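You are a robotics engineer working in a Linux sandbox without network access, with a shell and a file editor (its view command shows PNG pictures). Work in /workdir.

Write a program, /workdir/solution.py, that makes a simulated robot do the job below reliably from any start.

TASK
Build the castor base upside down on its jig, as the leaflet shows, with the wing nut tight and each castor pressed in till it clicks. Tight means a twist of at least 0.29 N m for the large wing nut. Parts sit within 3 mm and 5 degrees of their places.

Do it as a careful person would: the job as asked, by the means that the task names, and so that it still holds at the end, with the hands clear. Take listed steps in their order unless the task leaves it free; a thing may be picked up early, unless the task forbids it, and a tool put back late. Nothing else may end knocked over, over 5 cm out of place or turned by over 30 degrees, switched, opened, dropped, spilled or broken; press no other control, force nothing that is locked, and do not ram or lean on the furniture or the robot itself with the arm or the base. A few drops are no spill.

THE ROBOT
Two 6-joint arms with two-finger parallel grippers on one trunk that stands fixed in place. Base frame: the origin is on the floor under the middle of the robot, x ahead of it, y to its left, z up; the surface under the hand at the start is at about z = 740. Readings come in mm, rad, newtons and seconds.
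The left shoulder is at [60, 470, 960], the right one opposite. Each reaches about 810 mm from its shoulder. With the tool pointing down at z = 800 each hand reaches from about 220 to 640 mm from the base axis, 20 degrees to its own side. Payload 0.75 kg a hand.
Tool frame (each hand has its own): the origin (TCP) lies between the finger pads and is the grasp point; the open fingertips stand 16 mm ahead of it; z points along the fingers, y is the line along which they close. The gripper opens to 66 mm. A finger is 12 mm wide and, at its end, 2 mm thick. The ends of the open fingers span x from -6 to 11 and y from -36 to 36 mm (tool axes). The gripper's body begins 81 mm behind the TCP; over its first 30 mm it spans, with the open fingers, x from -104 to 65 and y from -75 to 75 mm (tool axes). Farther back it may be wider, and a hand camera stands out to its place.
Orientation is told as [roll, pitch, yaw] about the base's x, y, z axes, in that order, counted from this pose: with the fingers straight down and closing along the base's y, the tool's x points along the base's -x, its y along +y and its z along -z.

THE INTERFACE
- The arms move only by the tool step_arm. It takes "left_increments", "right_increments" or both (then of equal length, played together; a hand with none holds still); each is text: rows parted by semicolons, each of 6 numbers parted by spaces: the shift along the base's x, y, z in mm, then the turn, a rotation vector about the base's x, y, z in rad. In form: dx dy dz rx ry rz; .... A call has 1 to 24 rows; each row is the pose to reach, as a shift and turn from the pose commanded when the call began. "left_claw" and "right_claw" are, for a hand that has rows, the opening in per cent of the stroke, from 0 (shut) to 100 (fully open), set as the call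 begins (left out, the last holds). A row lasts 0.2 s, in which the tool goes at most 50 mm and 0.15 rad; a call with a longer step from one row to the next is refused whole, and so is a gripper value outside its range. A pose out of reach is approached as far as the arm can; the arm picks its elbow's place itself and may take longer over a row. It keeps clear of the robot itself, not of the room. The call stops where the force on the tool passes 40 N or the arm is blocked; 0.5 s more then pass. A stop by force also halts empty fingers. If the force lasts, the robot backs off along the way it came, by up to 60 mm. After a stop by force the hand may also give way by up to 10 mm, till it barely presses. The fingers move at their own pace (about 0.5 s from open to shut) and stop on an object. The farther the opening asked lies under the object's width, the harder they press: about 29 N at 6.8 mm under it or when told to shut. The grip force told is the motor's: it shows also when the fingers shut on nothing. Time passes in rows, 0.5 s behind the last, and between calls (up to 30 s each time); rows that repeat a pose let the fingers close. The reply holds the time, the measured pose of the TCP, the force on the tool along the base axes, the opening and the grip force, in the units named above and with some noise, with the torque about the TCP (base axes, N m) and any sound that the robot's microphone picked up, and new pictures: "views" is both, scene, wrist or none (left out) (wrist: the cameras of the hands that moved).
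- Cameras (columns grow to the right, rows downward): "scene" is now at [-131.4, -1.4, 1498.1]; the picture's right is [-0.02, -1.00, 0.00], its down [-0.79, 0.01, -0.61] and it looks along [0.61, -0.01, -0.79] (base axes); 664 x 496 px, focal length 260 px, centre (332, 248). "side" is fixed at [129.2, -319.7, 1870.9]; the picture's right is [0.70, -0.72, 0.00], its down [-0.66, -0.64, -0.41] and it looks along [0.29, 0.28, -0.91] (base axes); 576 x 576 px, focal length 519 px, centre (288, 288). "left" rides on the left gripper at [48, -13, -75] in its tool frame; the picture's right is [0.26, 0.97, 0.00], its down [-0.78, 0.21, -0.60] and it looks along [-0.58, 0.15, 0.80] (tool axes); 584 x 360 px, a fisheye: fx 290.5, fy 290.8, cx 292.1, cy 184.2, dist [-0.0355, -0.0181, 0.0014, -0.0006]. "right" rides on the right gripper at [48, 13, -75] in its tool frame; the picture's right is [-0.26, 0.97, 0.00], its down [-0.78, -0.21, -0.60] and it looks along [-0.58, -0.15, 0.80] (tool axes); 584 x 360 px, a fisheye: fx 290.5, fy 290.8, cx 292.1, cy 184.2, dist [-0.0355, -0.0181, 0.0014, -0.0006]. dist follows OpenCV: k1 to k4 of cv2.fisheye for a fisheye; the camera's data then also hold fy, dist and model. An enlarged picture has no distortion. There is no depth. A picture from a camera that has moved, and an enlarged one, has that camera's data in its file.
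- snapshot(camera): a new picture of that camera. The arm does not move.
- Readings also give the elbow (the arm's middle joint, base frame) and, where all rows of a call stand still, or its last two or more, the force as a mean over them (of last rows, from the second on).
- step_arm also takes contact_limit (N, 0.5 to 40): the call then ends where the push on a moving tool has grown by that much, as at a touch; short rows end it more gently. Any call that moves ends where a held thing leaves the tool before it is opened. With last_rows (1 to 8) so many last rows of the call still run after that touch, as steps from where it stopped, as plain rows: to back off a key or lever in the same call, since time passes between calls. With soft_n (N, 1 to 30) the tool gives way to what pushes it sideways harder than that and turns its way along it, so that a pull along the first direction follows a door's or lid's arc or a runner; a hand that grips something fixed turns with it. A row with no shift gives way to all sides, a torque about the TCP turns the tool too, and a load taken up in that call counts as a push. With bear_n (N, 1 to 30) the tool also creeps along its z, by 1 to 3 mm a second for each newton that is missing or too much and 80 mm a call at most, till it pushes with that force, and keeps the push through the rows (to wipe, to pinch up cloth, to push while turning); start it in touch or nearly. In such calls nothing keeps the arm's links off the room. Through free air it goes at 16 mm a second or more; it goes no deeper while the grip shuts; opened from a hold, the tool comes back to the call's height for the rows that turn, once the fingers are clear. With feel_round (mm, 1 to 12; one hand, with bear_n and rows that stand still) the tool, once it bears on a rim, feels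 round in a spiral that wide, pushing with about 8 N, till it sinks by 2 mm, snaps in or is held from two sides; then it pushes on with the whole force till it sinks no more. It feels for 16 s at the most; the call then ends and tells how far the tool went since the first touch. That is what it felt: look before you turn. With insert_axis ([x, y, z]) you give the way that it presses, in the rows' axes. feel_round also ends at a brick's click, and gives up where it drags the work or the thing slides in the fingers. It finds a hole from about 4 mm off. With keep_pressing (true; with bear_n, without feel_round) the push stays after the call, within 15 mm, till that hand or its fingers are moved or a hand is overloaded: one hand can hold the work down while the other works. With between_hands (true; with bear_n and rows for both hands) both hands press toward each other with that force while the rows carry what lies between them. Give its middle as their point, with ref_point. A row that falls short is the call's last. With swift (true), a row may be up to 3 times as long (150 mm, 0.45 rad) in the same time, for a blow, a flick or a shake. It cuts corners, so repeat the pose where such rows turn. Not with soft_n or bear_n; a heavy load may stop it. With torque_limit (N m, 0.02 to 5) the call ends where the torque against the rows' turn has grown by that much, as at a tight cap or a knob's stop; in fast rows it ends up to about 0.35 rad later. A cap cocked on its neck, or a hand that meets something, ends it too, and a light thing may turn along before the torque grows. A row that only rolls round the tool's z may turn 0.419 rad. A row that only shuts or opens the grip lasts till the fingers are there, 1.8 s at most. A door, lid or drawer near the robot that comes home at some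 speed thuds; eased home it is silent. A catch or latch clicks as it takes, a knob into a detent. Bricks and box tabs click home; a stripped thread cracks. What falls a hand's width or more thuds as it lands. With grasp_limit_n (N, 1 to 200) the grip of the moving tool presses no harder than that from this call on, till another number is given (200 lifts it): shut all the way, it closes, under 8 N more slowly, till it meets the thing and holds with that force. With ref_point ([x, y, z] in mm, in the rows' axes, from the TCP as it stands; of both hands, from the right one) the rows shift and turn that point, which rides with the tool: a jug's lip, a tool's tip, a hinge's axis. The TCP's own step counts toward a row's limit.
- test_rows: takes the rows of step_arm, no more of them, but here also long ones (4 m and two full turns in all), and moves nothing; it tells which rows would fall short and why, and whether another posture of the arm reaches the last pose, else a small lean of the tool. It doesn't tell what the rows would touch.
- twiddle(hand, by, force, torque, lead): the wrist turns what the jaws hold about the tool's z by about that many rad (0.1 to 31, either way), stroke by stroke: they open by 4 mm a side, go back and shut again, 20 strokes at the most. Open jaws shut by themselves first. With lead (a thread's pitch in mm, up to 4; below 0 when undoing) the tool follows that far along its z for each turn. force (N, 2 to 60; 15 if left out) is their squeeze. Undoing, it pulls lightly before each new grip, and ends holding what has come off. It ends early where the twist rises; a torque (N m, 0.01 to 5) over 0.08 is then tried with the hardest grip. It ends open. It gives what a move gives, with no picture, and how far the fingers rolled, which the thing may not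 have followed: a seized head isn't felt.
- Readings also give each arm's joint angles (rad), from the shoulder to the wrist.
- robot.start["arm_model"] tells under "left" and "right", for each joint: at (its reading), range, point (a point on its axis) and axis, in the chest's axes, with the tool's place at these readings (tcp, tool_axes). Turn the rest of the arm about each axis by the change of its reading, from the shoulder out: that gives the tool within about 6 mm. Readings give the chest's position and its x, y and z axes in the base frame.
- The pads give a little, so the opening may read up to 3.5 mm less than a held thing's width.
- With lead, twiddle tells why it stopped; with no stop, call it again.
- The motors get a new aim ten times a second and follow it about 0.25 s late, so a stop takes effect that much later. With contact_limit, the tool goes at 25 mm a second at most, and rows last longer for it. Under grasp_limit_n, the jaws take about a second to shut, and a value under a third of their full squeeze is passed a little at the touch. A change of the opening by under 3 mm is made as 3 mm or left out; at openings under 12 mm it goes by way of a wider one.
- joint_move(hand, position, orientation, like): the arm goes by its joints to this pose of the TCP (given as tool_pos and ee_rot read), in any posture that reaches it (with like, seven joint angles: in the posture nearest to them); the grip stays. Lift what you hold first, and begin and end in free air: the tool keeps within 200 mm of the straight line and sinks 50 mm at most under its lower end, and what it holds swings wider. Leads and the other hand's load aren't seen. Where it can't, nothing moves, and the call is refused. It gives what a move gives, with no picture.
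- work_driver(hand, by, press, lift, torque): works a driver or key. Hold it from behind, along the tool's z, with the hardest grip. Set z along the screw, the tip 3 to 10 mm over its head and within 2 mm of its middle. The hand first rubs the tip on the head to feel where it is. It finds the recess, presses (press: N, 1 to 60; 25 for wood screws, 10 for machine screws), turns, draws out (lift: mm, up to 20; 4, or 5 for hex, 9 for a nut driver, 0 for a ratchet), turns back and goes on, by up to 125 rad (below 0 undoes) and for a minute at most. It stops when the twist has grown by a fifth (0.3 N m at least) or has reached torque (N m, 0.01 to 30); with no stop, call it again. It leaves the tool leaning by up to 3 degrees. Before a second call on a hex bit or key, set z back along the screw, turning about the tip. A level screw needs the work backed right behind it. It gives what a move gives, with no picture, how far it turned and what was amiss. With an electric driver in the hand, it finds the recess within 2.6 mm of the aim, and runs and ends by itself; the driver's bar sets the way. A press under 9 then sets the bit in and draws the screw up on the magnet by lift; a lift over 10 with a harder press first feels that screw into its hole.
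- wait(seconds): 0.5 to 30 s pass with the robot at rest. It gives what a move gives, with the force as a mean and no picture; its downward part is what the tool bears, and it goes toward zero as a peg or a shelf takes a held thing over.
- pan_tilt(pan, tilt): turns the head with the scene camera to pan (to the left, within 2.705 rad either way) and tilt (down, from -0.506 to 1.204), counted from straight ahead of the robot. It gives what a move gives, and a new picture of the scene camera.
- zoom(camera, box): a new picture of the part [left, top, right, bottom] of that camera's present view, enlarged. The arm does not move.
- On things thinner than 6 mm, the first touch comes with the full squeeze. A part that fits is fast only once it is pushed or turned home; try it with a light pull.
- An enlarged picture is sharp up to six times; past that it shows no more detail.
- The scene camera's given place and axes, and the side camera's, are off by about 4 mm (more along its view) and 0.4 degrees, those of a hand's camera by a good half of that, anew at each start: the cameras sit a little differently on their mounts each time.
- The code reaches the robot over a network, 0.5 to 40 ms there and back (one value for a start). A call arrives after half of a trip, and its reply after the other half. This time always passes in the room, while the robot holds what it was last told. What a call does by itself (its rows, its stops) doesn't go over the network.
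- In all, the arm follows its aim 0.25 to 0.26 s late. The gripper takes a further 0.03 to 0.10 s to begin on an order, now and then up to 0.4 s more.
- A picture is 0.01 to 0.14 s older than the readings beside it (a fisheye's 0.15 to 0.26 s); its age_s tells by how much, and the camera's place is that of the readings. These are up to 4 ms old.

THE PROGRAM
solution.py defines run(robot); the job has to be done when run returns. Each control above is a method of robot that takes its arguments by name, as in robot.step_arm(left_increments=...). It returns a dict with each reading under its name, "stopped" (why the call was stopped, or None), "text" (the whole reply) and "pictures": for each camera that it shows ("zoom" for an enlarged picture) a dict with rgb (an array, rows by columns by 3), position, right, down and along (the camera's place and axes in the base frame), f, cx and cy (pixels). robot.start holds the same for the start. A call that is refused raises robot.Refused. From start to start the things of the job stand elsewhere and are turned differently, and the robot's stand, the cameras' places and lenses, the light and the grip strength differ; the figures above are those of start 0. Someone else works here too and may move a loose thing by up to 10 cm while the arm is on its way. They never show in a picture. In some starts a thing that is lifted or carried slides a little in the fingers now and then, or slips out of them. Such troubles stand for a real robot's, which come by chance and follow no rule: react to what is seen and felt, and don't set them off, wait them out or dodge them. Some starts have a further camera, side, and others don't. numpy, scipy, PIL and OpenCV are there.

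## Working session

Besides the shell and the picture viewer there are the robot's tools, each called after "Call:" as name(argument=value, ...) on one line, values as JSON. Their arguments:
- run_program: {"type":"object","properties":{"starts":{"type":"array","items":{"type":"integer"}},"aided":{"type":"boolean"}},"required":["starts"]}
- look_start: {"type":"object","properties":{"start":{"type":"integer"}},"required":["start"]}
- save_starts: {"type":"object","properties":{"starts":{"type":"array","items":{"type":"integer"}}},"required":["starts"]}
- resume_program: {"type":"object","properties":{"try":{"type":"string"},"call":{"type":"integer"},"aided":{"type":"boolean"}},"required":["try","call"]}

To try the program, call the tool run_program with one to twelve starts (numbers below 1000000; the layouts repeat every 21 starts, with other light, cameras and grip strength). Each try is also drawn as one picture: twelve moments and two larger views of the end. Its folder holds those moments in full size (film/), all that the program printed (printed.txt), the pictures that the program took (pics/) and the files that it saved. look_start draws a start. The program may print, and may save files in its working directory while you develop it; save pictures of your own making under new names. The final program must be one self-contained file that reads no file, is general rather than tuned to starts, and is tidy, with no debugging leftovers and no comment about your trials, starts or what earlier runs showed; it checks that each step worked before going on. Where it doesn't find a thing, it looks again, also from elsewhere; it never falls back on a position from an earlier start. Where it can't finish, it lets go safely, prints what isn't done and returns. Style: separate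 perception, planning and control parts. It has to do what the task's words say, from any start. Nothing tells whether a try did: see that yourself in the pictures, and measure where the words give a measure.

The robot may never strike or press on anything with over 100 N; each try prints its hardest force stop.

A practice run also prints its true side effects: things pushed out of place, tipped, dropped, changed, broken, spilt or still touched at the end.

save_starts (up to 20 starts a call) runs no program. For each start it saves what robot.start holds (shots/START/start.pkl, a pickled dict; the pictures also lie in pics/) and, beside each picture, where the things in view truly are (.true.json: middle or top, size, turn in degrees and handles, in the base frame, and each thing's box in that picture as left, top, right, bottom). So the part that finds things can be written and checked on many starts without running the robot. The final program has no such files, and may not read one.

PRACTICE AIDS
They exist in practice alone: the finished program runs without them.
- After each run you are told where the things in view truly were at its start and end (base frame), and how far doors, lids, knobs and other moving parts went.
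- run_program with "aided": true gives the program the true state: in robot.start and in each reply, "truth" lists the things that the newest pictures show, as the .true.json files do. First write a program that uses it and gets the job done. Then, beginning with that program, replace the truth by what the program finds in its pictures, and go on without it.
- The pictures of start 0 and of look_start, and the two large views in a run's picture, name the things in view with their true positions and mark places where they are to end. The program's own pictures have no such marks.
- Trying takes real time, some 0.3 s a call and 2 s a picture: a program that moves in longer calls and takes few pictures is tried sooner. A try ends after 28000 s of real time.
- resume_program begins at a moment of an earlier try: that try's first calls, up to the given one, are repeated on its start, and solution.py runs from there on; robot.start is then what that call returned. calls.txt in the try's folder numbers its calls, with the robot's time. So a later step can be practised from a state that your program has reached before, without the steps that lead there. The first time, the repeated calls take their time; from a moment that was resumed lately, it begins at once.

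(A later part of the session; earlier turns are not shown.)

```bash
cd /workdir; sed -e 's/cpu [0-9.]*$//; s/  */ /g; s/\[ /[/g' runs/026_start2/notes.txt | cut -c1-170 | sed -n 11,215p
```

```text
[51 55s] overview cpu 8.0 turned 0.0 fitted 0 missing {} loose [('leg', 338, 359, 762), ('leg', 439, 371, 761), ('leg', 686, 327, 760), ('leg', 370, 196, 762), ('leg', 51
[51 55s] MOVE right bush [620.4 -93.2 764.2] cost 4.4 staging
[53 71s] refine bush s0.74 n157 d[-1.3 -2.1 2.7 -0.5 -0.9 0. ] 
[59 77s] grasp 74 tilt 35 q [0.5 1.04 0.9 0.45 0.73 -0.85] miss [0.6 -0.1 -0.7 0.3 -0.5 -0.2] width 23.2 of 25.0 F [0.7 0.4 -0.4]
[62 82s] find_load bush s0.68 n153 d[-0.6 1. 0.5 0.4 0.1 -0. ] 
[64 84s] release [458. -550. 739.7] off [2.1 -1. 1.7 0. -0.2 -0. ] tilt 35 q [-0.38 0.81 1.43 0.34 1.43 -2.64] F [-6.7 0.5 12.3]
[68 88s] find_released bush s0.73 n157 d[2.1 -1.5 2.6 0.2 -0.3 -0. ] 
[68 88s] MOVE right bush [456.4 -154.1 764.1] cost 4.0 staging
[70 94s] refine bush s0.74 n125 d[0.3 0.1 1.9 -0.8 -0.7 0. ] 
[73 98s] grasp 27 tilt 0 q [0.68 0.74 1.37 -0.03 1.04 -2.64] miss [0.2 0.4 -0.2 -0.3 0. 0.1] width 23.8 of 25.0 F [-2.8 -2. 6.7]
[77 110s] find_load bush s0.65 n128 d[0.1 0.5 0. 0. 0.2 0. ] 
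[79 112s] release [410. -290. 739.7] off [4.1 1.9 1.5 0.5 -0.5 -0.4] tilt 1 q [0.47 0.48 1.93 -0.02 0.73 2.63] F [-5.7 -2.7 12.1]
[83 116s] find_released bush s0.74 n111 d[3.4 1.9 1.3 -0.9 1.1 0. ] 
[83 116s] MOVE left leg [369.9 195.7 761.7] cost 0.2 
[87 127s] refine leg s0.82 n305 d[2.3 -0.5 -0.8 -0.2 0.7 0.1] 
[87 127s] seated_slot None 
[91 131s] grasp 15 tilt 15 q [0.75 0.56 1.8 0.12 0.96 -2.53] miss [-0.9 0. -0.3 -0.2 -0.6 0.1] width 34.0 of 34.6 F [-1.6 1.1 -0.6]
[95 139s] find_load leg s0.81 n230 d[-0.1 0.3 -0.2 0. 0. -0.3] 
[95 139s] find_support hub s0.78 n161 d[-0.1 -0. -0.1 0.1 0. 0.2] 
[95 139s] look miss [1.1 0.3 55.4] rot [-0.4 -0.1 -0.2] F [0.6 -1.3 -0.5] w 34.0
[102 144s] find_load leg s0.80 n231 d[-0. -0. -0. -0. 0. 0.] 
[102 144s] find_support hub s0.76 n187 d[0.2 0. 0.3 0. -0.1 -0.1] 
[102 144s] look miss [1. -0.8 45. ] rot [0.1 -0.5 0.1] F [1.5 -0.8 -1.2] w 34.0
[107 147s] find_load leg s0.79 n231 d[0. -0. -0. 0. -0. 0.] 
[107 147s] find_support hub s0.74 n191 d[-0.2 0.1 0. -0. 0.1 -0. ] 
[107 147s] look miss [0.1 -0.3 44.4] rot [0. 0.1 -0.3] F [-0.9 2.2 -2. ] w 34.0
[109 149s] find_load leg s0.80 n231 d[0. -0. 0. 0. 0. 0.] 
[109 149s] find_support hub s0.71 n248 d[0.2 -0.7 0. 0.1 0.1 -0.2] 
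[109 149s] look miss [-0.5 -0.3 31.3] rot [-0.2 0.1 -0.1] F [0.7 0.6 1. ] w 34.0
[110 151s] release [399. 38.8 762.7] off [-0.1 -0.1 -0.4 -0.2 -0.1 0.2] tilt 15 q [0.94 0.87 1.1 -0.15 0.88 0.4 ] F [-2.6 2.6 6.4]
[114 154s] find_released leg s0.83 n393 d[0.1 0.6 0.1 1.1 -0.9 0.2] 
[114 154s] seated_slot hub s0.77 n689 d[0.1 -0. 0.3 0.1 0. 0.4] 2 
[114 154s] FITTED leg 2
[114 154s] TURN 96
[122 168s] find_leg leg s0.79 n333 d[2.2 -11. 2.3 -0.4 -0.1 4.5] 
[122 168s] turned 55.7 -> 56.0
[122 168s] MOVE left leg [514.9 348.6 760.8] cost 0.2 
[124 172s] refine leg s0.82 n309 d[0.2 0.3 0.6 -0.7 0.4 -0.6] 
[124 172s] seated_slot None 
[130 179s] grasp 15 tilt 15 q [0.28 0.68 1.56 0.27 0.83 -1.54] miss [-2. -0.2 -0.5 0.7 0.2 -0.3] width 34.0 of 34.6 F [-3.5 0.6 -0.2]
[133 183s] find_load leg s0.80 n227 d[-0.6 -0.3 -0.7 0.2 0.1 0.8] 
[133 183s] find_support hub s0.78 n161 d[-0.9 -0.3 0.5 0.1 -0. -1.8] 
[133 183s] look miss [2.2 0.7 49.8] rot [-0.1 0.2 2.4] F [1. -0.7 0.3] w 34.0
[139 187s] find_load leg s0.80 n227 d[0. -0. -0. -0.1 0. -0. ] 
[139 187s] find_support hub s0.76 n182 d[0.2 0.2 -0.2 0. -0.1 -0. ] 
[139 187s] look miss [0. -0.1 44.6] rot [-0.1 0. -0.1] F [-1.7 2.4 -1.7] w 34.0
[141 189s] find_load leg s0.80 n227 d[-0. -0. -0. -0.1 0. 0. ] 
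[141 189s] find_support hub s0.71 n249 d[0.4 -0.3 -0.1 0. 0.1 -0.1] 
[141 189s] look miss [-0.3 0.2 29.6] rot [-0.1 0. 0.2] F [-0.1 0.3 0.3] w 34.0
[142 191s] release [425. 66.1 762.5] off [0.2 -0.1 -0. -0.1 -0. -0.1] tilt 15 q [0.87 0.85 1.13 -0.04 0.86 -0.05] F [-1.7 4.2 6.1]
[146 194s] find_released leg s0.84 n294 d[-0. 0. 0.3 -0.4 -0.1 -0.1] 
[146 194s] seated_slot hub s0.79 n603 d[-0.5 -0.4 0.6 0.1 0.1 -0.1] 1 
[146 194s] FITTED leg 1
[146 194s] TURN 102
[154 212s] find_leg leg s0.79 n488 d[7.3 4.8 1.7 0.2 -0.1 5.1] 
[154 212s] turned 106.5 -> 160.4
[154 212s] MOVE left leg [438.6 371.2 761.2] cost 0.2 
[157 222s] refine leg s0.81 n307 d[0.3 0.6 -0.1 -0.6 0.5 -0.4] 
[157 222s] seated_slot None 
[162 227s] grasp 15 tilt 15 q [0.27 0.49 1.94 0.33 0.65 -1.57] miss [0.7 -0. 0.3 0.6 -0.4 0.1] width 34.0 of 34.6 F [-0.8 -1.2 -0.5]
[165 232s] find_load leg s0.79 n227 d[0.5 0.2 -0.5 0.1 -0. -0.5] 
[165 232s] find_support hub s0.76 n149 d[-0.7 0.1 0.4 -0.1 -0.1 -1.4] 
[165 232s] look miss [-0.4 0.7 51.9] rot [0.4 0.1 1. ] F [-1.1 0.8 0.1] w 34.0
[172 237s] find_load leg s0.78 n231 d[-0. -0.1 0. -0.1 0. 0. ] 
[172 237s] find_support hub s0.74 n194 d[-0.5 0.1 0. 0. 0.1 -0.1] 
[172 237s] look miss [1.1 1.7 43.1] rot [0.1 -0.1 0.3] F [0.5 0.3 -2.6] w 34.0
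[175 239s] find_load leg s0.78 n227 d[0. 0. -0. 0. -0. 0.] 
[175 239s] find_support hub s0.77 n175 d[0.3 0.4 -0.1 0. -0.1 0. ] 
[175 239s] look miss [-0.1 -2.2 43.6] rot [-0.6 0.1 -0.5] F [2.2 -2.4 -1.7] w 34.0
[180 242s] find_load leg s0.78 n230 d[0.1 -0. -0. -0. -0. 0. ] 
[180 242s] find_support hub s0.75 n191 d[0.2 0.1 0.2 -0. 0. 0.1] 
[180 242s] look miss [0.1 0.4 44.5] rot [-0.3 0.4 -0.1] F [-0.3 -0.6 -2. ] w 34.0
[182 244s] find_load leg s0.79 n227 d[1.4 -1. -2.7 -1.2 -3.1 0.6] 
[182 244s] find_support hub s0.72 n203 d[0.5 -1.2 -0.8 0.2 0.1 -0.1] 
[182 244s] look miss [1.3 -0.7 39.7] rot [-1.8 -3.9 0.4] F [-2.1 1.8 5. ] w 34.0
[190 250s] find_load leg s0.76 n229 d[0.4 -0.4 -1. -0.5 -1.1 0.1] 
[190 250s] find_support hub s0.72 n203 d[0.5 0.1 0.8 -0.1 -0. 0.2] 
[190 250s] look miss [1.1 -0.6 44.8] rot [-1. -1.3 -0.1] F [-3.8 4.8 -0.8] w 34.0
[196 254s] find_load leg s0.78 n229 d[0. 0. -0.1 0.1 -0.1 0. ] 
[196 254s] find_support hub s0.71 n215 d[-0.1 0.3 -0.1 0. 0. -0. ] 
[196 254s] look miss [0.2 -0.5 45.3] rot [-0.1 0.2 -0.3] F [-3.3 4.9 -1.6] w 34.0
[202 258s] find_load leg s0.79 n229 d[0. -0. -0.1 -0.1 -0.1 0. ] 
[202 258s] find_support hub s0.72 n218 d[-0. -0.3 0. -0. -0. -0.1] 
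[202 258s] look miss [1.5 0.1 44. ] rot [-0.2 -0.1 0. ] F [2.3 -3.4 -0.4] w 34.0
[208 261s] find_load leg s0.78 n229 d[0. -0. -0.1 -0.1 -0. 0. ] 
[208 261s] find_support hub s0.74 n221 d[0.1 0.2 -0.1 0. 0.1 -0.1] 
[208 261s] look miss [-1.6 0.3 45.1] rot [0.1 0.5 -0.1] F [-4.6 6.6 -2.1] w 34.0
[210 263s] find_load leg s0.79 n230 d[0. -0. -0.1 -0.1 -0.1 -0. ] 
[210 263s] find_support hub s0.70 n264 d[-0.2 -0. -0.2 0. 0. 0.1] 
[210 263s] look miss [-0.3 -0.1 26.3] rot [0.2 -0.1 -0.1] F [-0.7 2.5 0. ] w 34.0
[211 265s] release [383.9 10.5 762.5] off [-0.1 -1.1 -0.5 -0.1 -0.3 0. ] tilt 10 q [0.98 0.99 0.86 -0.16 1.11 0.69] F [-7.1 8.9 12.1]
[215 268s] find_released leg s0.84 n293 d[-0.4 -0.8 0.1 0.1 -0.4 0.2] 
[215 268s] seated_slot hub s0.79 n584 d[0.1 -0.3 0.4 0. 0.1 0.3] 0 
[215 268s] FITTED leg 0
[215 268s] MOVE left leg [686.3 327. 760.4] cost 1.2 
[217 272s] refine leg s0.80 n357 d[-1.3 0.9 0.3 -0.3 0.2 0.4] 
[217 272s] seated_slot None 
[224 279s] grasp 21 tilt 36 q [0.28 1.06 0.9 -0.32 0.55 0.48] miss [-1.1 -0.4 -2.4 0.1 0.6 -0.1] width 34.0 of 34.6 F [-4.4 0.8 -0.1]
[227 284s] find_load leg s0.82 n236 d[-0.4 0.1 -0.7 -0.7 0.1 0.3] 
[227 284s] find_support hub s0.77 n113 d[1. 0.4 0.1 0. 0. -0.1] 
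[227 284s] look miss [-2.3 -1.8 52.5] rot [-0.6 0. 0.3] F [-2.6 1.9 -0.4] w 34.0
[234 289s] find_load leg s0.80 n235 d[-0. 0. -0. -0. -0. -0.] 
[234 289s] find_support hub s0.73 n92 d[-0.6 -0.3 -0. 0. -0. 0.5] 
[234 289s] look miss [0. 0.6 42.8] rot [0.2 0.3 -0.6] F [0.7 -1.2 -1. ] w 34.0
[240 293s] find_load leg s0.80 n235 d[-0. -0. -0. -0. 0. -0.] 
[240 293s] find_support hub s0.75 n90 d[0.3 -0. 0.2 -0.1 -0. -0. ] 
[240 293s] look miss [1.1 0.4 42.1] rot [-0. 0.2 -0. ] F [0.8 -0.7 -1.6] w 34.0
[246 297s] find_load leg s0.81 n234 d[0.1 -0.1 -0. -0. -0.1 0. ] 
[246 297s] find_support hub s0.75 n96 d[0.1 0.2 0.1 0. 0. 0. ] 
[246 297s] look miss [1.5 -1.1 42.7] rot [-0.4 -0.1 0.1] F [0.7 -0.7 -2.5] w 34.0
[252 301s] find_load leg s0.81 n235 d[-0.1 0. -0. -0. 0.1 -0. ] 
[252 301s] find_support hub s0.73 n90 d[-0. -0.2 -0.1 -0. -0. 0.4] 
[252 301s] look miss [0.6 0.8 42.3] rot [-0.7 0.3 -0.7] F [2.9 -1.5 -2.2] w 34.0
[254 303s] find_load leg s0.80 n235 d[0.1 -0.1 -0.1 -0. -0.1 0. ] 
[254 303s] find_support hub s0.69 n108 d[-0.3 0.2 -0.2 0.1 0. -0.6] 
[254 303s] look miss [-0. 1. 29.1] rot [-0.1 0. 0.9] F [1.3 -1.4 0.9] w 34.0
[255 305s] release [503.2 91.1 762.2] off [1.2 0.3 -0.2 -0.1 -0.3 -0.2] tilt 35 q [0.63 0.91 1.11 0.61 0.84 -1.32] F [-5.9 5.5 3.6]
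[259 308s] find_released leg s0.80 n376 d[1. 0.4 0.6 -0. 0. -0.2] 
[259 308s] seated_slot hub s0.71 n588 d[0.5 -0.1 0.4 -0.1 -0. -1.2] 4 
[259 308s] FITTED leg 4
[259 308s] TURN 102
[267 320s] find_leg leg s0.81 n416 d[1.1 -10. 0.5 -0. -0.1 4.7] 
[267 320s] turned 106.7 -> -95.0
[267 320s] MOVE left leg [338. 359.2 761.8] cost 0.7 
[269 325s] refine leg s0.82 n285 d[0.7 0.4 -0.6 -0.6 0.3 -0.5] 
[269 325s] seated_slot None 
[275 330s] grasp 13 tilt 6 q [0.48 0.32 2.24 0.11 0.47 -0.98] miss [-0.3 -0.2 0.4 -0.6 -0.2 -0.3] width 34.0 of 34.6 F [-1.9 0.7 -0.2]
[278 335s] find_load leg s0.76 n225 d[-0.3 0.4 0.2 0.5 0.3 -0. ] 
[278 335s] find_support hub s0.70 n207 d[0.4 -0.5 0.4 0.1 -0. -1.7] 
[278 335s] look miss [-6.1 0.3 47.9] rot [1. 0.7 1.3] F [-4.1 4.7 0.6] w 34.0
[285 340s] find_load leg s0.77 n227 d[-0.1 -0. -0. -0.1 0.1 -0. ] 
[285 340s] find_support hub s0.71 n223 d[0.1 0.1 -0. -0. 0.1 0. ] 
[285 340s] look miss [-0.2 0.6 40.7] rot [-0.1 0.1 -0. ] F [3.6 -3.8 -0.4] w 34.0
[291 344s] find_load leg s0.74 n227 d[0. -0. -0. 0. -0.1 0. ] 
[291 344s] find_support hub s0.70 n202 d[0.1 -0. -0.1 0.1 -0.1 0.2] 
[291 344s] look miss [0.7 -0.3 45.6] rot [-0.3 0.1 0.2] F [-0.6 0.6 -0.1] w 34.0
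[297 348s] find_load leg s0.75 n229 d[0. -0. 0. 0.1 -0. 0. ] 
[297 348s] find_support hub s0.69 n214 d[-0.2 0.2 0.1 -0. 0.1 -0. ] 
[297 348s] look miss [2.7 -0.5 42.8] rot [-0.4 -0.5 0.2] F [3.6 -3.4 -1.4] w 34.0
[303 351s] find_load leg s0.74 n228 d[0.1 -0. -0.1 -0.1 -0.1 -0. ] 
[303 351s] find_support hub s0.69 n195 d[0. -0.2 -0. 0. -0.1 0.1] 
[303 351s] look miss [2.9 -1.5 45.5] rot [-0.7 -0.5 0.3] F [2.6 -2.5 -2.6] w 34.0
[305 353s] find_load leg s0.75 n228 d[-0.1 -0. 0. -0. 0. -0. ] 
[305 353s] find_support hub s0.69 n206 d[0. -0.1 -0.2 0. 0.1 -0.1] 
[305 353s] look miss [3.5 -3. 40.7] rot [-1.1 -0.9 -0.3] F [-3.8 5.3 11. ] w 34.0
[313 359s] find_load leg s0.75 n226 d[-0. -0. -0.1 -0.1 0. -0. ] 
[313 359s] find_support hub s0.67 n203 d[0.1 0.3 -0.1 -0. -0. 0. ] 
[313 359s] look miss [0.7 -1.2 45.3] rot [-0.3 0. 0.1] F [1.2 -1.1 -1.4] w 34.0
[319 362s] find_load leg s0.76 n228 d[0.1 -0.1 -0.1 -0.1 -0.1 -0. ] 
[319 362s] find_support hub s0.70 n219 d[-0.3 -0.3 0.1 -0. -0. 0. ] 
[319 362s] look miss [1.7 0.1 42.4] rot [-0.1 -0.3 0.1] F [2.7 -3.1 -1.4] w 34.0
[325 366s] find_load leg s0.77 n225 d[-0.1 -0. -0.1 -0.2 0. -0. ] 
[325 366s] find_support hub s0.70 n223 d[0.1 0.3 0.3 -0. -0.1 -0.1] 
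[325 366s] look miss [-1.2 0.5 41. ] rot [-0.2 0.4 -0.1] F [2.8 -4. -1.6] w 34.0
[331 371s] find_load leg s0.77 n226 d[-0. -0. 0. -0. 0. 0.] 
[331 371s] find_support hub s0.71 n221 d[-0.1 -0.3 0.1 -0. 0.1 0.1] 
[331 371s] look miss [-0.1 0.9 42. ] rot [-0.1 0.1 -0.1] F [3. -5. -2.6] w 34.0
[333 372s] find_load leg s0.80 n229 d[0.2 -0. -0.1 -0. -0.3 0. ] 
[333 372s] find_support hub s0.69 n244 d[0.2 0.4 -0. 0. -0. -0.1] 
[333 372s] look miss [-1. 0.5 30.4] rot [0.1 -0.3 0.1] F [-2.3 3.4 -0.6] w 34.0
[334 374s] release [438. 74.4 762.6] off [0.3 -0. -0.1 0.1 -0.1 -0.2] tilt 6 q [0.85 0.99 0.84 -0.03 1.16 -0.17] F [-1. 1.5 11.4]
[338 378s] find_released leg s0.84 n264 d[0.1 0.3 0.4 -0.1 -0.1 -0.2] 
[338 378s] seated_slot hub s0.79 n517 d[0.3 -0. 0.4 0.1 0.1 0. ] 3 
[338 378s] FITTED leg 3
[338 378s] MOVE right castor [626.6 -344.3 760.8] cost 4.6 staging
[341 389s] refine castor s0.65 n356 d[-0.7 0.9 2.6 0.3 -1.8 -0.7] 
[345 393s] grasp 450 tilt 29 q [0.41 0.89 1.16 -0.61 1.03 1.61] miss [-0.8 -0.7 -0. -0.3 0.3 -0.3] width 38.5 of 40.0 F [-3.8 -1. 2.4]
[348 398s] find_load castor s0.61 n284 d[1. 0.3 -0.1 -0.1 -0.7 0.3] 
[352 402s] release [743.3 -472.4 761.2] off [3. -0.5 2.2 -0.2 -0.7 0.1] tilt 30 q [-0.1 1.03 0.88 0.24 0.77 -0.53] F [-5.3 0.5 3.1]
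[356 405s] find_released castor s0.65 n354 d[2.8 -0.3 2.3 0.5 0.8 -0.6] 
[356 405s] MOVE right clamp disc [704.9 -325.5 747.7] cost 0.3 
[358 408s] refine clamp disc s0.80 n333 d[-1.6 -0. 1.7 0.3 0. 0. ] 
[358 408s] seated_slot None 
[366 415s] grasp 74 tilt 30 q [0.16 1.05 0.94 0.3 0.7 -0.63] miss [0.1 0.7 0.7 -0. -0.3 -0.2] width 38.7 of 40.0 F [0.2 0.4 -0.1]
[369 421s] find_load clamp disc s0.62 n281 d[-0.3 -0.7 -4.4 -0. 0.3 -0. ] 
[369 421s] find_support hub s0.79 n89 d[0.9 -1.3 0.3 0.1 0. 0.3] 
[369 421s] look miss [-6. 3. 37.3] rot [-0.1 0.4 0.6] F [-0.5 -1.3 -1.2] w 38.4
[376 426s] find_load clamp disc s0.65 n269 d[-0.1 -0.2 -0.2 -0.8 0.3 0. ] 
[376 426s] find_support hub s0.79 n84 d[0.3 0.1 -0.2 -0. -0.1 -0. ] 
[376 426s] look miss [-0.3 -0.5 30. ] rot [-0.7 0.3 -0. ] F [0.3 -1. -3.2] w 38.4
[378 428s] find_load clamp disc s0.66 n283 d[0. -0. -0. -0.1 0. 0. ] 
[378 428s] find_support hub s0.74 n99 d[-0.3 -0.4 -0.1 0. 0.1 -0.4] 
[378 428s] look miss [0.3 0.3 16.3] rot [0. -0. 0.5] F [0.6 0.7 -0.8] w 38.4
[379 429s] release [499.6 -33.3 801.9] off [1.6 0.6 0.6 0.4 -0.2 -0.1] tilt 31 q [0.7 0.79 1.22 0.37 0.69 -0.78] F [-1.2 -2.8 5.4]
[383 433s] find_released clamp disc s0.70 n322 d[1.1 1.4 0.9 0. 0. -0. ] 
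[383 433s] seated_slot hub s0.74 n341 d[1.2 -0.7 0.4 0. 0.1 0.3] 0 
[383 433s] FITTED clamp disc 0
[383 433s] MOVE right washer [331.3 -299.5 763. ] cost 2.9 
[385 436s] refine washer s0.79 n104 d[0. 1.2 1.3 0.7 0.6 0. ] 
[385 436s] seated_slot None 
[391 442s] grasp 166 tilt 17 q [0.39 0.38 2.18 0.42 0.72 -2.24] miss [0.5 -0.8 0.7 -0.7 -0.1 -0.1] width 28.5 of 30.0 F [0.8 0.8 0. ]
[394 447s] find_load washer s0.75 n111 d[0.2 0. -0.1 0.9 0.9 0. ] 
[394 447s] find_support hub s0.69 n106 d[0.3 -1.7 -1.5 -0.1 0.3 -0. ] 
[394 447s] look miss [-2.8 -0.6 25.3] rot [1. 0.5 0.2] F [-4.7 -4.7 0.2] w 28.5
[399 450s] find_load washer s0.75 n111 d[0. 0.1 -0.1 0.2 0.1 0. ] 
[399 450s] find_support hub s0.68 n139 d[0.9 0.7 1.8 0.1 -0.1 -0. ] 
[399 450s] look miss [-0.5 0.1 12.9] rot [0.3 0. 0. ] F [-3.8 -4.7 -0.6] w 28.5
[401 452s] find_load washer s0.79 n102 d[0. 0.1 -0.1 0.1 -0.2 0. ] 
[401 452s] find_support hub s0.66 n135 d[0.2 0. 0.2 0. -0. 0. ] 
[401 452s] look miss [0.6 0.7 6.4] rot [0.1 -0.3 0.1] F [-5.2 -4.4 4.3] w 28.5
[402 453s] release [500.3 -32.5 818.5] off [-0.8 -0.2 6.1 -0.1 0.3 -0.3] tilt 16 q [0.78 0.92 0.87 -0. 1.09 -0.19] F [-3. -2.4 -0.1]
[406 456s] find_released washer s0.74 n103 d[-1.1 0.3 0.2 0.3 -0.6 -0. ] 
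[406 456s] seated_slot hub s0.69 n174 d[0.7 -0.6 0.3 -0.1 0.2 0. ] 0 
[406 456s] FITTED washer 0
[406 456s] MOVE right wing nut [302.8 -228.3 752.4] cost 0.4 
```

```bash
cd /workdir; sed -e 's/cpu [0-9.]*$//; s/  */ /g; s/\[ /[/g' runs/026_start2/notes.txt | sed -n 216,600p | grep -v -e 'seated_slot None' | awk '/find_load|find_support|refine|find_released|seated_slot|find_leg/{ if(match($0,/s0\.[0-5]/)||/LOST/) print; next} {print}' | cut -c1-170
```

```text
[411 465s] grasp 15 tilt 17 q [0.67 0.52 1.97 0.23 0.89 -2.59] miss [0.5 0.3 0.5 0.1 -0.2 0. ] width 21.4 of 23.0 F [0.7 -0.8 5.2]
[414 471s] look miss [-1.1 1.6 18.2] rot [-0.5 -0.6 0.2] F [1.3 -0.1 1.3] w 21.4
[419 474s] look miss [-0.8 -1.3 4.9] rot [-0.8 -0.4 -0.2] F [-0.2 -0.4 -1.1] w 21.4
[423 477s] look miss [0.1 0.4 5.7] rot [0.1 -0.1 -0. ] F [1.9 1.9 -0.2] w 21.4
[425 478s] look miss [-0.2 -0.3 1.2] rot [-0.8 -0.7 0.1] F [-2.7 -3.3 12.1] w 21.4
[426 480s] release [500.4 -32.5 827.7] off [-0.3 -0.1 1.2 -0.2 -0.3 0.6] tilt 17 q [0.76 0.9 0.88 0.07 1.09 -0.26] F [-3.8 -3.8 9.4]
[430 483s] FITTED wing nut 0
[440 502s] find_nut clamp disc s0.63 n244 d[1.8 -0.2 0.7 0.2 -0. 0. ] 7.26 
[447 512s] stroke False False
[448 512s] find_nut clamp disc s0.64 n230 d[2.5 -0.2 0.8 -0. -0.3 -0. ] 6.52 
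[450 517s] STOP stopped in row 13 (right hand): the held thing left the tool; the commanded pose is now the measured one
[454 522s] stroke False False
[455 522s] find_nut clamp disc s0.66 n228 d[2.5 -0.6 1.4 -0.1 -0.4 -0. ] 5.81 
[459 531s] stroke False False
[460 531s] find_nut clamp disc s0.65 n230 d[2.6 -0.8 0.7 -0.1 -0.2 -0. ] 4.95 
[467 542s] stroke False False
[468 542s] find_nut clamp disc s0.66 n221 d[2. -0. 0.9 -0.1 -0.3 0. ] 4.06 
[472 551s] stroke False False
[473 551s] find_nut clamp disc s0.64 n222 d[1.9 -0. 1. -0. -0.4 0. ] 3.37 
[477 559s] stroke False False
[478 559s] find_nut clamp disc s0.63 n221 d[1.7 -0.3 0.7 0. -0.2 0. ] 2.91 
[484 569s] stroke False False
[485 569s] find_nut clamp disc s0.66 n221 d[2.2 -0.1 1.2 -0. -0.4 -0. ] 1.78 
[491 579s] stroke False False
[492 579s] find_nut clamp disc s0.64 n221 d[0.8 -1.4 -0.3 0. -0.1 -0. ] 1.12 
[496 588s] stroke False False
[497 588s] find_nut clamp disc s0.67 n221 d[0.9 -1.2 0.8 0.1 -0.2 -0. ] 0.31 
[516 605s] stroke True False
[517 605s] find_nut clamp disc s0.66 n220 d[0.8 -1. 1.5 -0.1 -0.4 -0. ] -0.53 
[532 618s] STOP stopped in row 1 (right hand): the held thing left the tool; the commanded pose is now the measured one
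[532 618s] TROUBLE Stopped the right arm stopped: stopped in row 1 (right hand): the held thing left the tool; the commanded pose is now the measured one ['tighten', 'run
[553 633s] overview cpu 2.9 turned -98.6 fitted 8 missing {} loose [('cast', 690, -248, 760), ('cast', 635, -510, 761), ('cast', 494, -277, 759), ('cast', 370, -533, 760)
[562 650s] find_nut clamp disc s0.64 n247 d[0.3 -0.1 0.8 0.1 -0. 0. ] -0.57 
[573 662s] STOP stopped in row 1 (right hand): the held thing left the tool; the commanded pose is now the measured one
[573 662s] TROUBLE Stopped the right arm stopped: stopped in row 1 (right hand): the held thing left the tool; the commanded pose is now the measured one ['tighten', 'run
[594 677s] overview cpu 2.5 turned -100.4 fitted 8 missing {} loose [('cast', 690, -248, 760), ('cast', 635, -510, 761), ('cast', 494, -277, 759), ('cast', 370, -533, 760
[601 692s] find_nut clamp disc s0.64 n243 d[0.1 -0.5 0.8 0.1 -0. 0. ] -0.63 
[617 709s] stroke True True
[618 709s] find_nut clamp disc s0.69 n215 d[0.6 -0.9 1. 0.2 0. 0. ] -0.48 
[620 715s] MOVE right bush [460. -551.5 754.9] cost 0.3 
[628 728s] grasp 135 tilt 1 q [-0.2 0.51 1.86 -0.01 0.77 0.02] miss [-1. -0. 0.1 -0.2 0.8 -0.3] width 23.8 of 25.0 F [0.8 0.2 3. ]
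[631 732s] look miss [5.2 1.2 34.5] rot [1.2 0.6 2.6] F [0.2 -0.5 1.8] w 23.8
[637 737s] look miss [0.2 -0.3 25.5] rot [0.1 0. -0.1] F [3.9 2.1 -0.9] w 23.8
[639 738s] look miss [-0.5 -0. 12.8] rot [0.4 -0. -0.2] F [-0.2 1.4 1.8] w 23.8
[640 740s] release [460.7 -224.1 779. ] off [2. 0.5 8.5 0.2 -0.5 -0.1] tilt 2 q [0.56 0.59 1.53 -0.07 1.02 0.24] F [-1.9 -1.8 1.9]
[644 743s] FITTED bush 0
[644 743s] MOVE right bush [561.5 -513.9 752.1] cost 0.3 
[650 752s] grasp 153 tilt 2 q [-0.08 0.77 1.36 -0.06 1.03 1.19] miss [-0.4 0.2 0.7 0.1 0. -0. ] width 23.7 of 25.0 F [-2.5 -0.2 -0.5]
[654 760s] look miss [-1.1 2.6 37.4] rot [2.9 -0.1 0.9] F [-0.7 -0.5 0.6] w 23.7
[661 765s] look miss [-0.2 -0.2 26.8] rot [0. 0. 0.1] F [1.2 0.8 0. ] w 23.7
[663 766s] look miss [-0.1 -0.6 11. ] rot [-0.6 -0.9 -0.3] F [-0.2 -0.8 1.5] w 23.7
[664 768s] release [304.9 -57.2 777.9] off [0.1 -1.2 5.4 -0.1 0. 0.1] tilt 3 q [1.03 0.65 1.44 -0.04 1.12 1.68] F [0.6 0. 1.9]
[668 771s] FITTED bush 4
[668 771s] MOVE right bush [680.5 -421.6 751.8] cost 2.8 
[677 782s] grasp 177 tilt 36 q [0.27 1.04 0.96 -0.74 1.01 1.49] miss [0. 0.4 -0.8 1.1 -0.2 -0.1] width 23.2 of 25.0 F [1. -0.7 0.9]
[680 787s] look miss [0.1 5.9 36.7] rot [-0.7 0.4 1. ] F [0.6 1.2 1.7] w 23.2
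[686 791s] find_load bush s0.58 n152 d[-0.3 -0.1 0.1 -0.1 0.3 -0. ] 
[686 791s] look miss [0.5 -0.1 26.4] rot [-0.3 0.2 -0. ] F [2.2 2. -1.1] w 23.2
[688 793s] look miss [3.7 2.2 22.3] rot [0.6 -1.3 -0.2] F [0.3 1. 7.5] w 23.2
[696 799s] find_load bush s0.59 n151 d[-0.1 -0.1 0. -0.1 -0. -0. ] 
[696 799s] look miss [0.4 -1.5 25.3] rot [-0.3 -0.2 -0.3] F [2. 0.8 -1.2] w 23.2
[702 803s] look miss [0.5 -0.3 27.5] rot [-0. -0.3 -0.2] F [1.1 0.5 -1. ] w 23.2
[704 805s] look miss [1.2 0.9 21. ] rot [1. -0.9 -0.3] F [-6.2 -3.7 4.6] w 23.2
[712 810s] look miss [0.7 0.1 25. ] rot [-0.1 -0.2 -0.2] F [4.4 2.4 0. ] w 23.2
[714 812s] look miss [0.4 0. 21. ] rot [0.5 -0.8 -1. ] F [-2.6 -1.1 7.1] w 23.2
[722 818s] look miss [1.4 -0.2 28. ] rot [0.1 -0.8 -0.5] F [2.9 1.8 -1. ] w 23.2
[728 822s] look miss [-2. -1.1 23.8] rot [-0.1 -0. -0.1] F [-3.3 -3.2 -0.5] w 23.2
[734 826s] look miss [0.4 0.7 25.7] rot [0.3 -0.9 0.3] F [0.7 0. -0.1] w 23.2
[736 828s] look miss [0.9 0.5 20.9] rot [1.2 -0.6 -0.7] F [-7.1 -3.6 4.9] w 23.2
[741 832s] look miss [0.1 -0.7 25.4] rot [-0.4 -0. -0. ] F [6.7 3.5 -2. ] w 23.2
[743 834s] look miss [0. 0.7 15.1] rot [0.2 -0.5 -0. ] F [2.1 0.1 2.3] w 23.2
[744 835s] release [671.7 -123.4 779. ] off [0.5 -0.7 9.1 0.3 -0.1 -0.3] tilt 38 q [0.5 1.03 0.82 0.05 0.65 -0.14] F [-8.8 -4.5 0.7]
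[748 838s] FITTED bush 1
[748 838s] MOVE right bush [413.7 -287.9 753.6] cost 3.0 
[755 848s] grasp 90 tilt 48 q [0.1 0.71 1.78 0.83 1.19 -2.5 ] miss [0.5 0.4 0.2 0.3 -0.1 -0.7] width 23.4 of 25.0 F [-1.2 -0.4 -0.4]
[758 854s] look miss [-3.6 3.8 40.2] rot [0.7 0.7 0.2] F [-2. -1.7 1.8] w 23.4
[763 858s] look miss [-0. 0. 26.6] rot [0.3 -0.2 -0.2] F [2.1 2. 0.3] w 23.4
[765 860s] look miss [0.5 1.1 14.6] rot [0.8 -0.4 0.4] F [-2.1 -3.7 1.3] w 23.4
[766 861s] release [417.3 142.6 777.6] off [1.5 1.6 9.8 0.6 -0. -0.3] tilt 48 q [0.93 1.07 0.84 0.7 0.63 -1.06] F [-3.1 -3.2 2.4]
[770 864s] FITTED bush 3
[770 864s] TURN 102
[777 878s] turned 105.4 -> 3.4
[777 878s] MOVE right bush [274.7 -368.4 752.4] cost 0.3 
[783 886s] grasp 186 tilt 12 q [0.34 0.24 2.42 0.19 0.66 -2.66] miss [-0.9 0.3 1. -0.1 0.3 0.2] width 23.6 of 25.0 F [-1.3 -0.3 0.1]
[786 891s] find_load bush s0.59 n144 d[-0.5 -0.8 0. -0.4 1. 0.1] 
[786 891s] look miss [-11.7 -7.8 36.7] rot [-0.5 1.2 3.2] F [-1.6 -3.1 0.8] w 23.6
[792 896s] look miss [0.6 -0.4 24.2] rot [-0.1 -0.4 -0.3] F [1.5 3.4 0.1] w 23.6
[794 898s] look miss [-0.6 0.3 11.2] rot [0.8 -0. 0.2] F [0.6 0.5 1.8] w 23.6
[795 898s] release [339.6 78.9 777.3] off [-0.2 0. 5.4 0.3 0.1 0.3] tilt 12 q [1.1 0.98 0.81 -0.02 1.14 -0.15] F [-4.3 -7.9 0.7]
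[799 902s] FITTED bush 2
[812 907s] overview cpu 2.5 turned 1.3 fitted 13 missing {} loose [('cast', 690, -248, 760), ('cast', 635, -510, 761), ('cast', 494, -277, 759), ('cast', 370, -533, 760),
[812 907s] MOVE right castor [740.6 -492.2 763.4] cost 0.8 
[819 922s] grasp 234 tilt 35 q [-0.16 1.09 0.87 0.52 0.78 2.13] miss [0.2 -1. 0.3 -0.3 -0.2 -0.2] width 44.5 of 44.4 F [-3.4 0.3 0.1]
[822 928s] look miss [-2.5 -1.1 32.4] rot [0.2 0.6 1.7] F [-0.3 0.3 0.2] w 44.5
[826 931s] look miss [-0.2 0.3 25.7] rot [0.2 -0.1 0.1] F [0.7 0.8 0.3] w 44.5
[828 932s] look miss [0.6 0.7 10.5] rot [0.5 -0.1 0.3] F [-0.2 -0.7 0.1] w 44.5
[830 935s] HEARD snap
[830 935s] press 10 tip [-0.5 0.3 -0.1] rot [1.3 0.6 -1.3] F [7.5 1.5 20.1]
[830 935s] release [343.6 -149.2 802.5] off [-0.3 -0.2 0.4 1.3 0.6 -1.3] tilt 54 q [1.11 0.92 1.13 -0.67 1.81 2.4 ] F [7.5 1.5 20.1]
[834 939s] FITTED castor 3
[834 939s] MOVE right castor [689.9 -247.6 760.1] cost 1.9 
[842 954s] grasp 232 tilt 29 q [0.44 1.05 0.91 -0.4 0.8 -2.36] miss [-1.7 -0.4 -0.5 -0.3 0.4 0.1] width 44.5 of 44.4 F [-2.5 -2.1 1.5]
[845 960s] look miss [-12.4 -4.9 29. ] rot [-1. 0.9 -2.8] F [-3.1 0.2 0.1] w 44.5
[850 963s] look miss [0.2 -0. 23.6] rot [-0.4 -0.1 -0.2] F [2.8 0.4 -0.5] w 44.5
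[852 965s] look miss [0.8 0.6 11.5] rot [-0.3 -0.4 0.1] F [-7.1 -1.4 1.5] w 44.5
[854 967s] HEARD snap
[854 967s] press 10 tip [-1. -3. -0.8] rot [-3. -1.4 1.6] F [7.1 4.2 22.8]
[854 967s] release [573. -212.8 804.8] off [-1.5 -1.9 -0.3 -3. -1.4 1.6] tilt 59 q [0.15 1.08 0.85 0.96 1.59 -2.04] F [7.1 4.2 22.8]
[858 971s] FITTED castor 4
[858 971s] MOVE right castor [493.7 -276.8 759.4] cost 5.0 staging
[863 981s] grasp 258 tilt 15 q [0.58 0.61 1.67 -0.38 0.84 -1.63] miss [-0.4 -0. 1.3 -0. 0.3 0.3] width 38.5 of 40.0 F [-1.3 -0.6 2.5]
[871 996s] release [672.3 -315.8 761.2] off [1.8 -1.1 2.1 0. -0.5 -0.1] tilt 16 q [0.13 1.01 0.88 0.18 1.07 2.28] F [-7.9 -1.3 3.6]
[875 1000s] MOVE right castor [675.9 -336.9 763.2] cost 0.9 
[882 1007s] grasp 234 tilt 36 q [0.05 0.93 1.22 0.72 0.71 1.8 ] miss [0.4 0.6 0.3 -0.5 -0.4 -0.1] width 44.5 of 44.4 F [-2.4 1.1 0.1]
[886 1018s] find_support leg s0.54 n46 d[3.9 5.1 -0.6 -0. 0. -3.2] 
[886 1018s] look miss [-8.2 -9.5 33.1] rot [0.7 3.7 3.2] F [0.6 -0.6 0.9] w 44.4
[893 1023s] look miss [-1.2 1.6 24.2] rot [0.2 0.2 -0.2] F [1.7 1.2 -1.8] w 44.4
[896 1024s] look miss [-0.4 0. 25.9] rot [0.4 0.2 0.5] F [-1.7 -2. -1.2] w 44.4
[898 1026s] look miss [0.8 1.2 14.8] rot [0.5 -0. -0.5] F [-0.1 -0.2 0.9] w 44.4
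[900 1029s] HEARD snap
[900 1029s] press 10 tip [2. -1.7 0.5] rot [-1.4 -3.3 1.4] F [2.1 6.5 18. ]
[900 1029s] release [341.2 80.2 802.5] off [0.7 -1.2 0.9 -1.4 -3.3 1.4] tilt 49 q [0.85 0.93 1.04 0.9 1.16 -1.88] F [2.1 6.5 18. ]
[904 1033s] FITTED castor 2
[904 1033s] TURN -102
[911 1045s] turned -73.8 -> -73.9
[911 1045s] MOVE right castor [634.8 -510. 760.7] cost 5.0 staging
[920 1059s] grasp 381 tilt 15 q [-0.17 0.92 1.03 0.24 1.08 1.93] miss [-0.8 -1.6 0.1 -0. -0.3 -0.2] width 38.2 of 40.0 F [-0.8 -0.1 0.3]
[928 1074s] release [672.3 -315.8 761.2] off [2.1 -0.8 1.6 -0.1 -0.7 -0.1] tilt 15 q [0.26 1.01 0.86 -0.22 1.08 -2.39] F [3.1 1.3 11.6]
[932 1077s] MOVE right castor [675.3 -336.3 762.9] cost 0.9 
[941 1094s] grasp 234 tilt 35 q [0.06 0.92 1.22 0.69 0.69 1.83] miss [-2.2 0.1 -1.6 0. 0.6 0. ] width 44.5 of 44.4 F [2.5 0.8 2.5]
[944 1100s] find_support leg LOST s0.00 n0 d[0. 0. 0. 0. 0. 0.] 
[944 1100s] look miss [-0.4 2.1 36.3] rot [0. 0.2 0.9] F [0.3 -0.6 1.7] w 44.5
[950 1104s] look miss [-9.2 -2.2 24.3] rot [0.1 -0.1 -3.1] F [2. 1.3 -0.8] w 44.5
[954 1106s] look miss [0.5 0.6 24.8] rot [0. 0. -0.2] F [0.4 0.3 0.4] w 44.5
[957 1108s] look miss [-0.4 -0.4 26.3] rot [-0.2 0.3 -0.4] F [-3.5 -2.8 -1.3] w 44.5
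[959 1110s] look miss [-0. 0.6 11.4] rot [0.5 -0.1 -0.1] F [-1.4 -0.5 1.5] w 44.5
[961 1113s] HEARD snap
[961 1113s] press 10 tip [-1.1 2.4 -0.5] rot [3.8 0.7 -2.4] F [5.1 -0.3 20.7]
[961 1113s] release [563.8 -215.9 801.9] off [-0.9 1. -0. 3.8 0.7 -2.4] tilt 52 q [0.77 0.9 1.16 -1.03 1.22 1.96] F [5.1 -0.3 20.7]
[965 1116s] FITTED castor 0
[965 1116s] TURN -30
[972 1127s] turned -30.5 -> -102.0
[972 1127s] MOVE right castor [369.7 -533.4 760.4] cost 5.1 staging
[977 1139s] grasp 398 tilt 15 q [-0.01 0.33 2.18 -0.32 0.81 2.38] miss [-0.7 0. 0.6 0. 0.1 0.2] width 38.5 of 40.0 F [-1.2 0. 3.9]
[982 1147s] release [665.5 -317.6 761.2] off [1.9 -0.9 1.7 0.1 -0.5 -0.2] tilt 16 q [0.2 0.99 0.9 -0.04 0.99 0.02] F [-7.3 -1.6 4.8]
[986 1151s] MOVE right castor [674.9 -336.8 763. ] cost 1.0 
[991 1160s] grasp 234 tilt 35 q [0.01 1.09 0.87 0.64 1.07 1.65] miss [-1.7 0.2 0.3 -0.1 0.7 0. ] width 44.7 of 44.4 F [2.3 -0.1 1. ]
[994 1167s] find_support leg LOST s0.00 n0 d[0. 0. 0. 0. 0. 0.] 
[994 1167s] look miss [-0.5 1.3 40.5] rot [-0.9 0.5 3.5] F [-1.1 0.6 1.1] w 44.7
[1000 1171s] find_support leg LOST s0.00 n0 d[0. 0. 0. 0. 0. 0.] 
[1000 1171s] look miss [0.4 0.1 25. ] rot [0.5 -0.2 -0.1] F [-1.4 -1.3 -0.5] w 44.7
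[1002 1173s] find_support leg LOST s0.00 n0 d[0. 0. 0. 0. 0. 0.] 
[1002 1173s] look miss [4. 2.1 21. ] rot [0. -0.9 0.6] F [-6.3 -4.9 4.2] w 44.7
[1010 1178s] find_support leg LOST s0.00 n0 d[0. 0. 0. 0. 0. 0.] 
[1010 1178s] look miss [-0.1 -0.6 25.5] rot [-0.1 -0. -0.5] F [1. 0. -2.2] w 44.7
[1012 1180s] find_support leg LOST s0.00 n0 d[0. 0. 0. 0. 0. 0.] 
[1012 1180s] look miss [1.7 1.5 21.2] rot [0. -0.5 0.4] F [-2.8 -0.8 3.9] w 44.7
[1020 1186s] find_support leg LOST s0.00 n0 d[0. 0. 0. 0. 0. 0.] 
[1020 1186s] look miss [0.6 -0.2 25.6] rot [0.3 -0.9 -0.2] F [0.4 -0.7 -0.9] w 44.7
[1022 1188s] find_support leg LOST s0.00 n0 d[0. 0. 0. 0. 0. 0.] 
[1022 1188s] look miss [2.9 3.7 21.2] rot [0.5 -0.8 0.6] F [-5.7 -5.5 2.3] w 44.7
[1027 1192s] find_support leg LOST s0.00 n0 d[0. 0. 0. 0. 0. 0.] 
[1027 1192s] look miss [-0.4 0.7 25.4] rot [0.3 -0.5 -0.5] F [2.6 1.9 -1.7] w 44.7
[1032 1195s] find_support leg LOST s0.00 n0 d[0. 0. 0. 0. 0. 0.] 
[1032 1195s] look miss [0.7 -0.1 26.1] rot [0.1 -0.3 0. ] F [2.3 3. -0.9] w 44.7
[1034 1197s] find_support leg LOST s0.00 n0 d[0. 0. 0. 0. 0. 0.] 
[1034 1197s] look miss [5.2 3.1 21.2] rot [0.3 -1. 0.6] F [-5.9 -4.2 2.7] w 44.7
[1042 1202s] find_support leg LOST s0.00 n0 d[0. 0. 0. 0. 0. 0.] 
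[1042 1202s] look miss [0.3 0.7 25.2] rot [0.1 -0.2 0.2] F [2.3 1.8 -1.4] w 44.7
[1047 1206s] find_support leg LOST s0.00 n0 d[0. 0. 0. 0. 0. 0.] 
[1047 1206s] look miss [0.3 -0.1 26. ] rot [0. -0.2 0. ] F [1.9 0.2 -1.5] w 44.7
[1049 1207s] find_support leg LOST s0.00 n0 d[0. 0. 0. 0. 0. 0.] 
[1049 1207s] look miss [2.2 0.6 21.1] rot [0.4 -0.6 -0. ] F [-6.6 -3.3 4.9] w 44.7
[1050 1209s] TROUBLE Trouble the castor does not go into its seat ['fit_one', 'carry_out', '_', 'carry_out', 'seat', 'enter']
[1056 1220s] release [672.3 -315.8 761.2] off [2.6 0.4 2.7 -0. -0.6 0.1] tilt 35 q [0.05 0.93 1.19 0.68 0.73 1.87] F [-6.6 -1.8 4.6]
[1073 1228s] overview cpu 2.8 turned -99.6 fitted 17 missing {} loose [('cast', 676, -335, 764)]
[1073 1228s] MOVE right castor [676.5 -334.9 763.9] cost 2.4 
[1079 1241s] grasp 234 tilt 36 q [0.05 0.93 1.2 0.7 0.71 1.82] miss [-1.7 0.5 -0.2 0.1 0.5 -0.1] width 44.5 of 44.4 F [-4.6 -0.6 2. ]
[1083 1250s] look miss [-1.1 -3.3 35.5] rot [-0.4 -0.9 0.9] F [-0.1 0.9 1.9] w 44.5
[1090 1255s] look miss [-2.7 1.7 23.4] rot [0. -0.1 0.9] F [-2.2 0.3 -1. ] w 44.5
[1096 1259s] look miss [0.2 -0.2 23.8] rot [0. -0.3 -0. ] F [3.3 0.5 -0.5] w 44.5
[1098 1260s] look miss [2. 0.9 11. ] rot [0.1 -0.1 0.3] F [-6.2 -2.3 1.8] w 44.5
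[1100 1263s] press 10 tip [0.3 -1.8 0.9] rot [-1.5 -1. 0.9] F [3.4 3.1 16.7]
[1101 1264s] HEARD snap
[1101 1264s] press 16 tip [-0.8 -4.3 -0.5] rot [-2.7 -0.6 0.7] F [2.1 3.1 22.1]
[1101 1264s] release [673.1 -120.9 804.2] off [-1. -3.3 0. -2.7 -0.6 0.7] tilt 53 q [0.38 0.99 0.98 0.97 0.65 -1.39] F [2.1 3.1 22.1]
[1105 1268s] FITTED castor 1
[1118 1273s] overview cpu 2.7 turned -100.0 fitted 18 missing {} loose []
[1118 1273s] TURN 100
[1125 1290s] turned 107.3 -> 7.3
[1125 1290s] TURN -7
[1132 1299s] turned -4.8 -> 2.5
[1135 1304s] END
```

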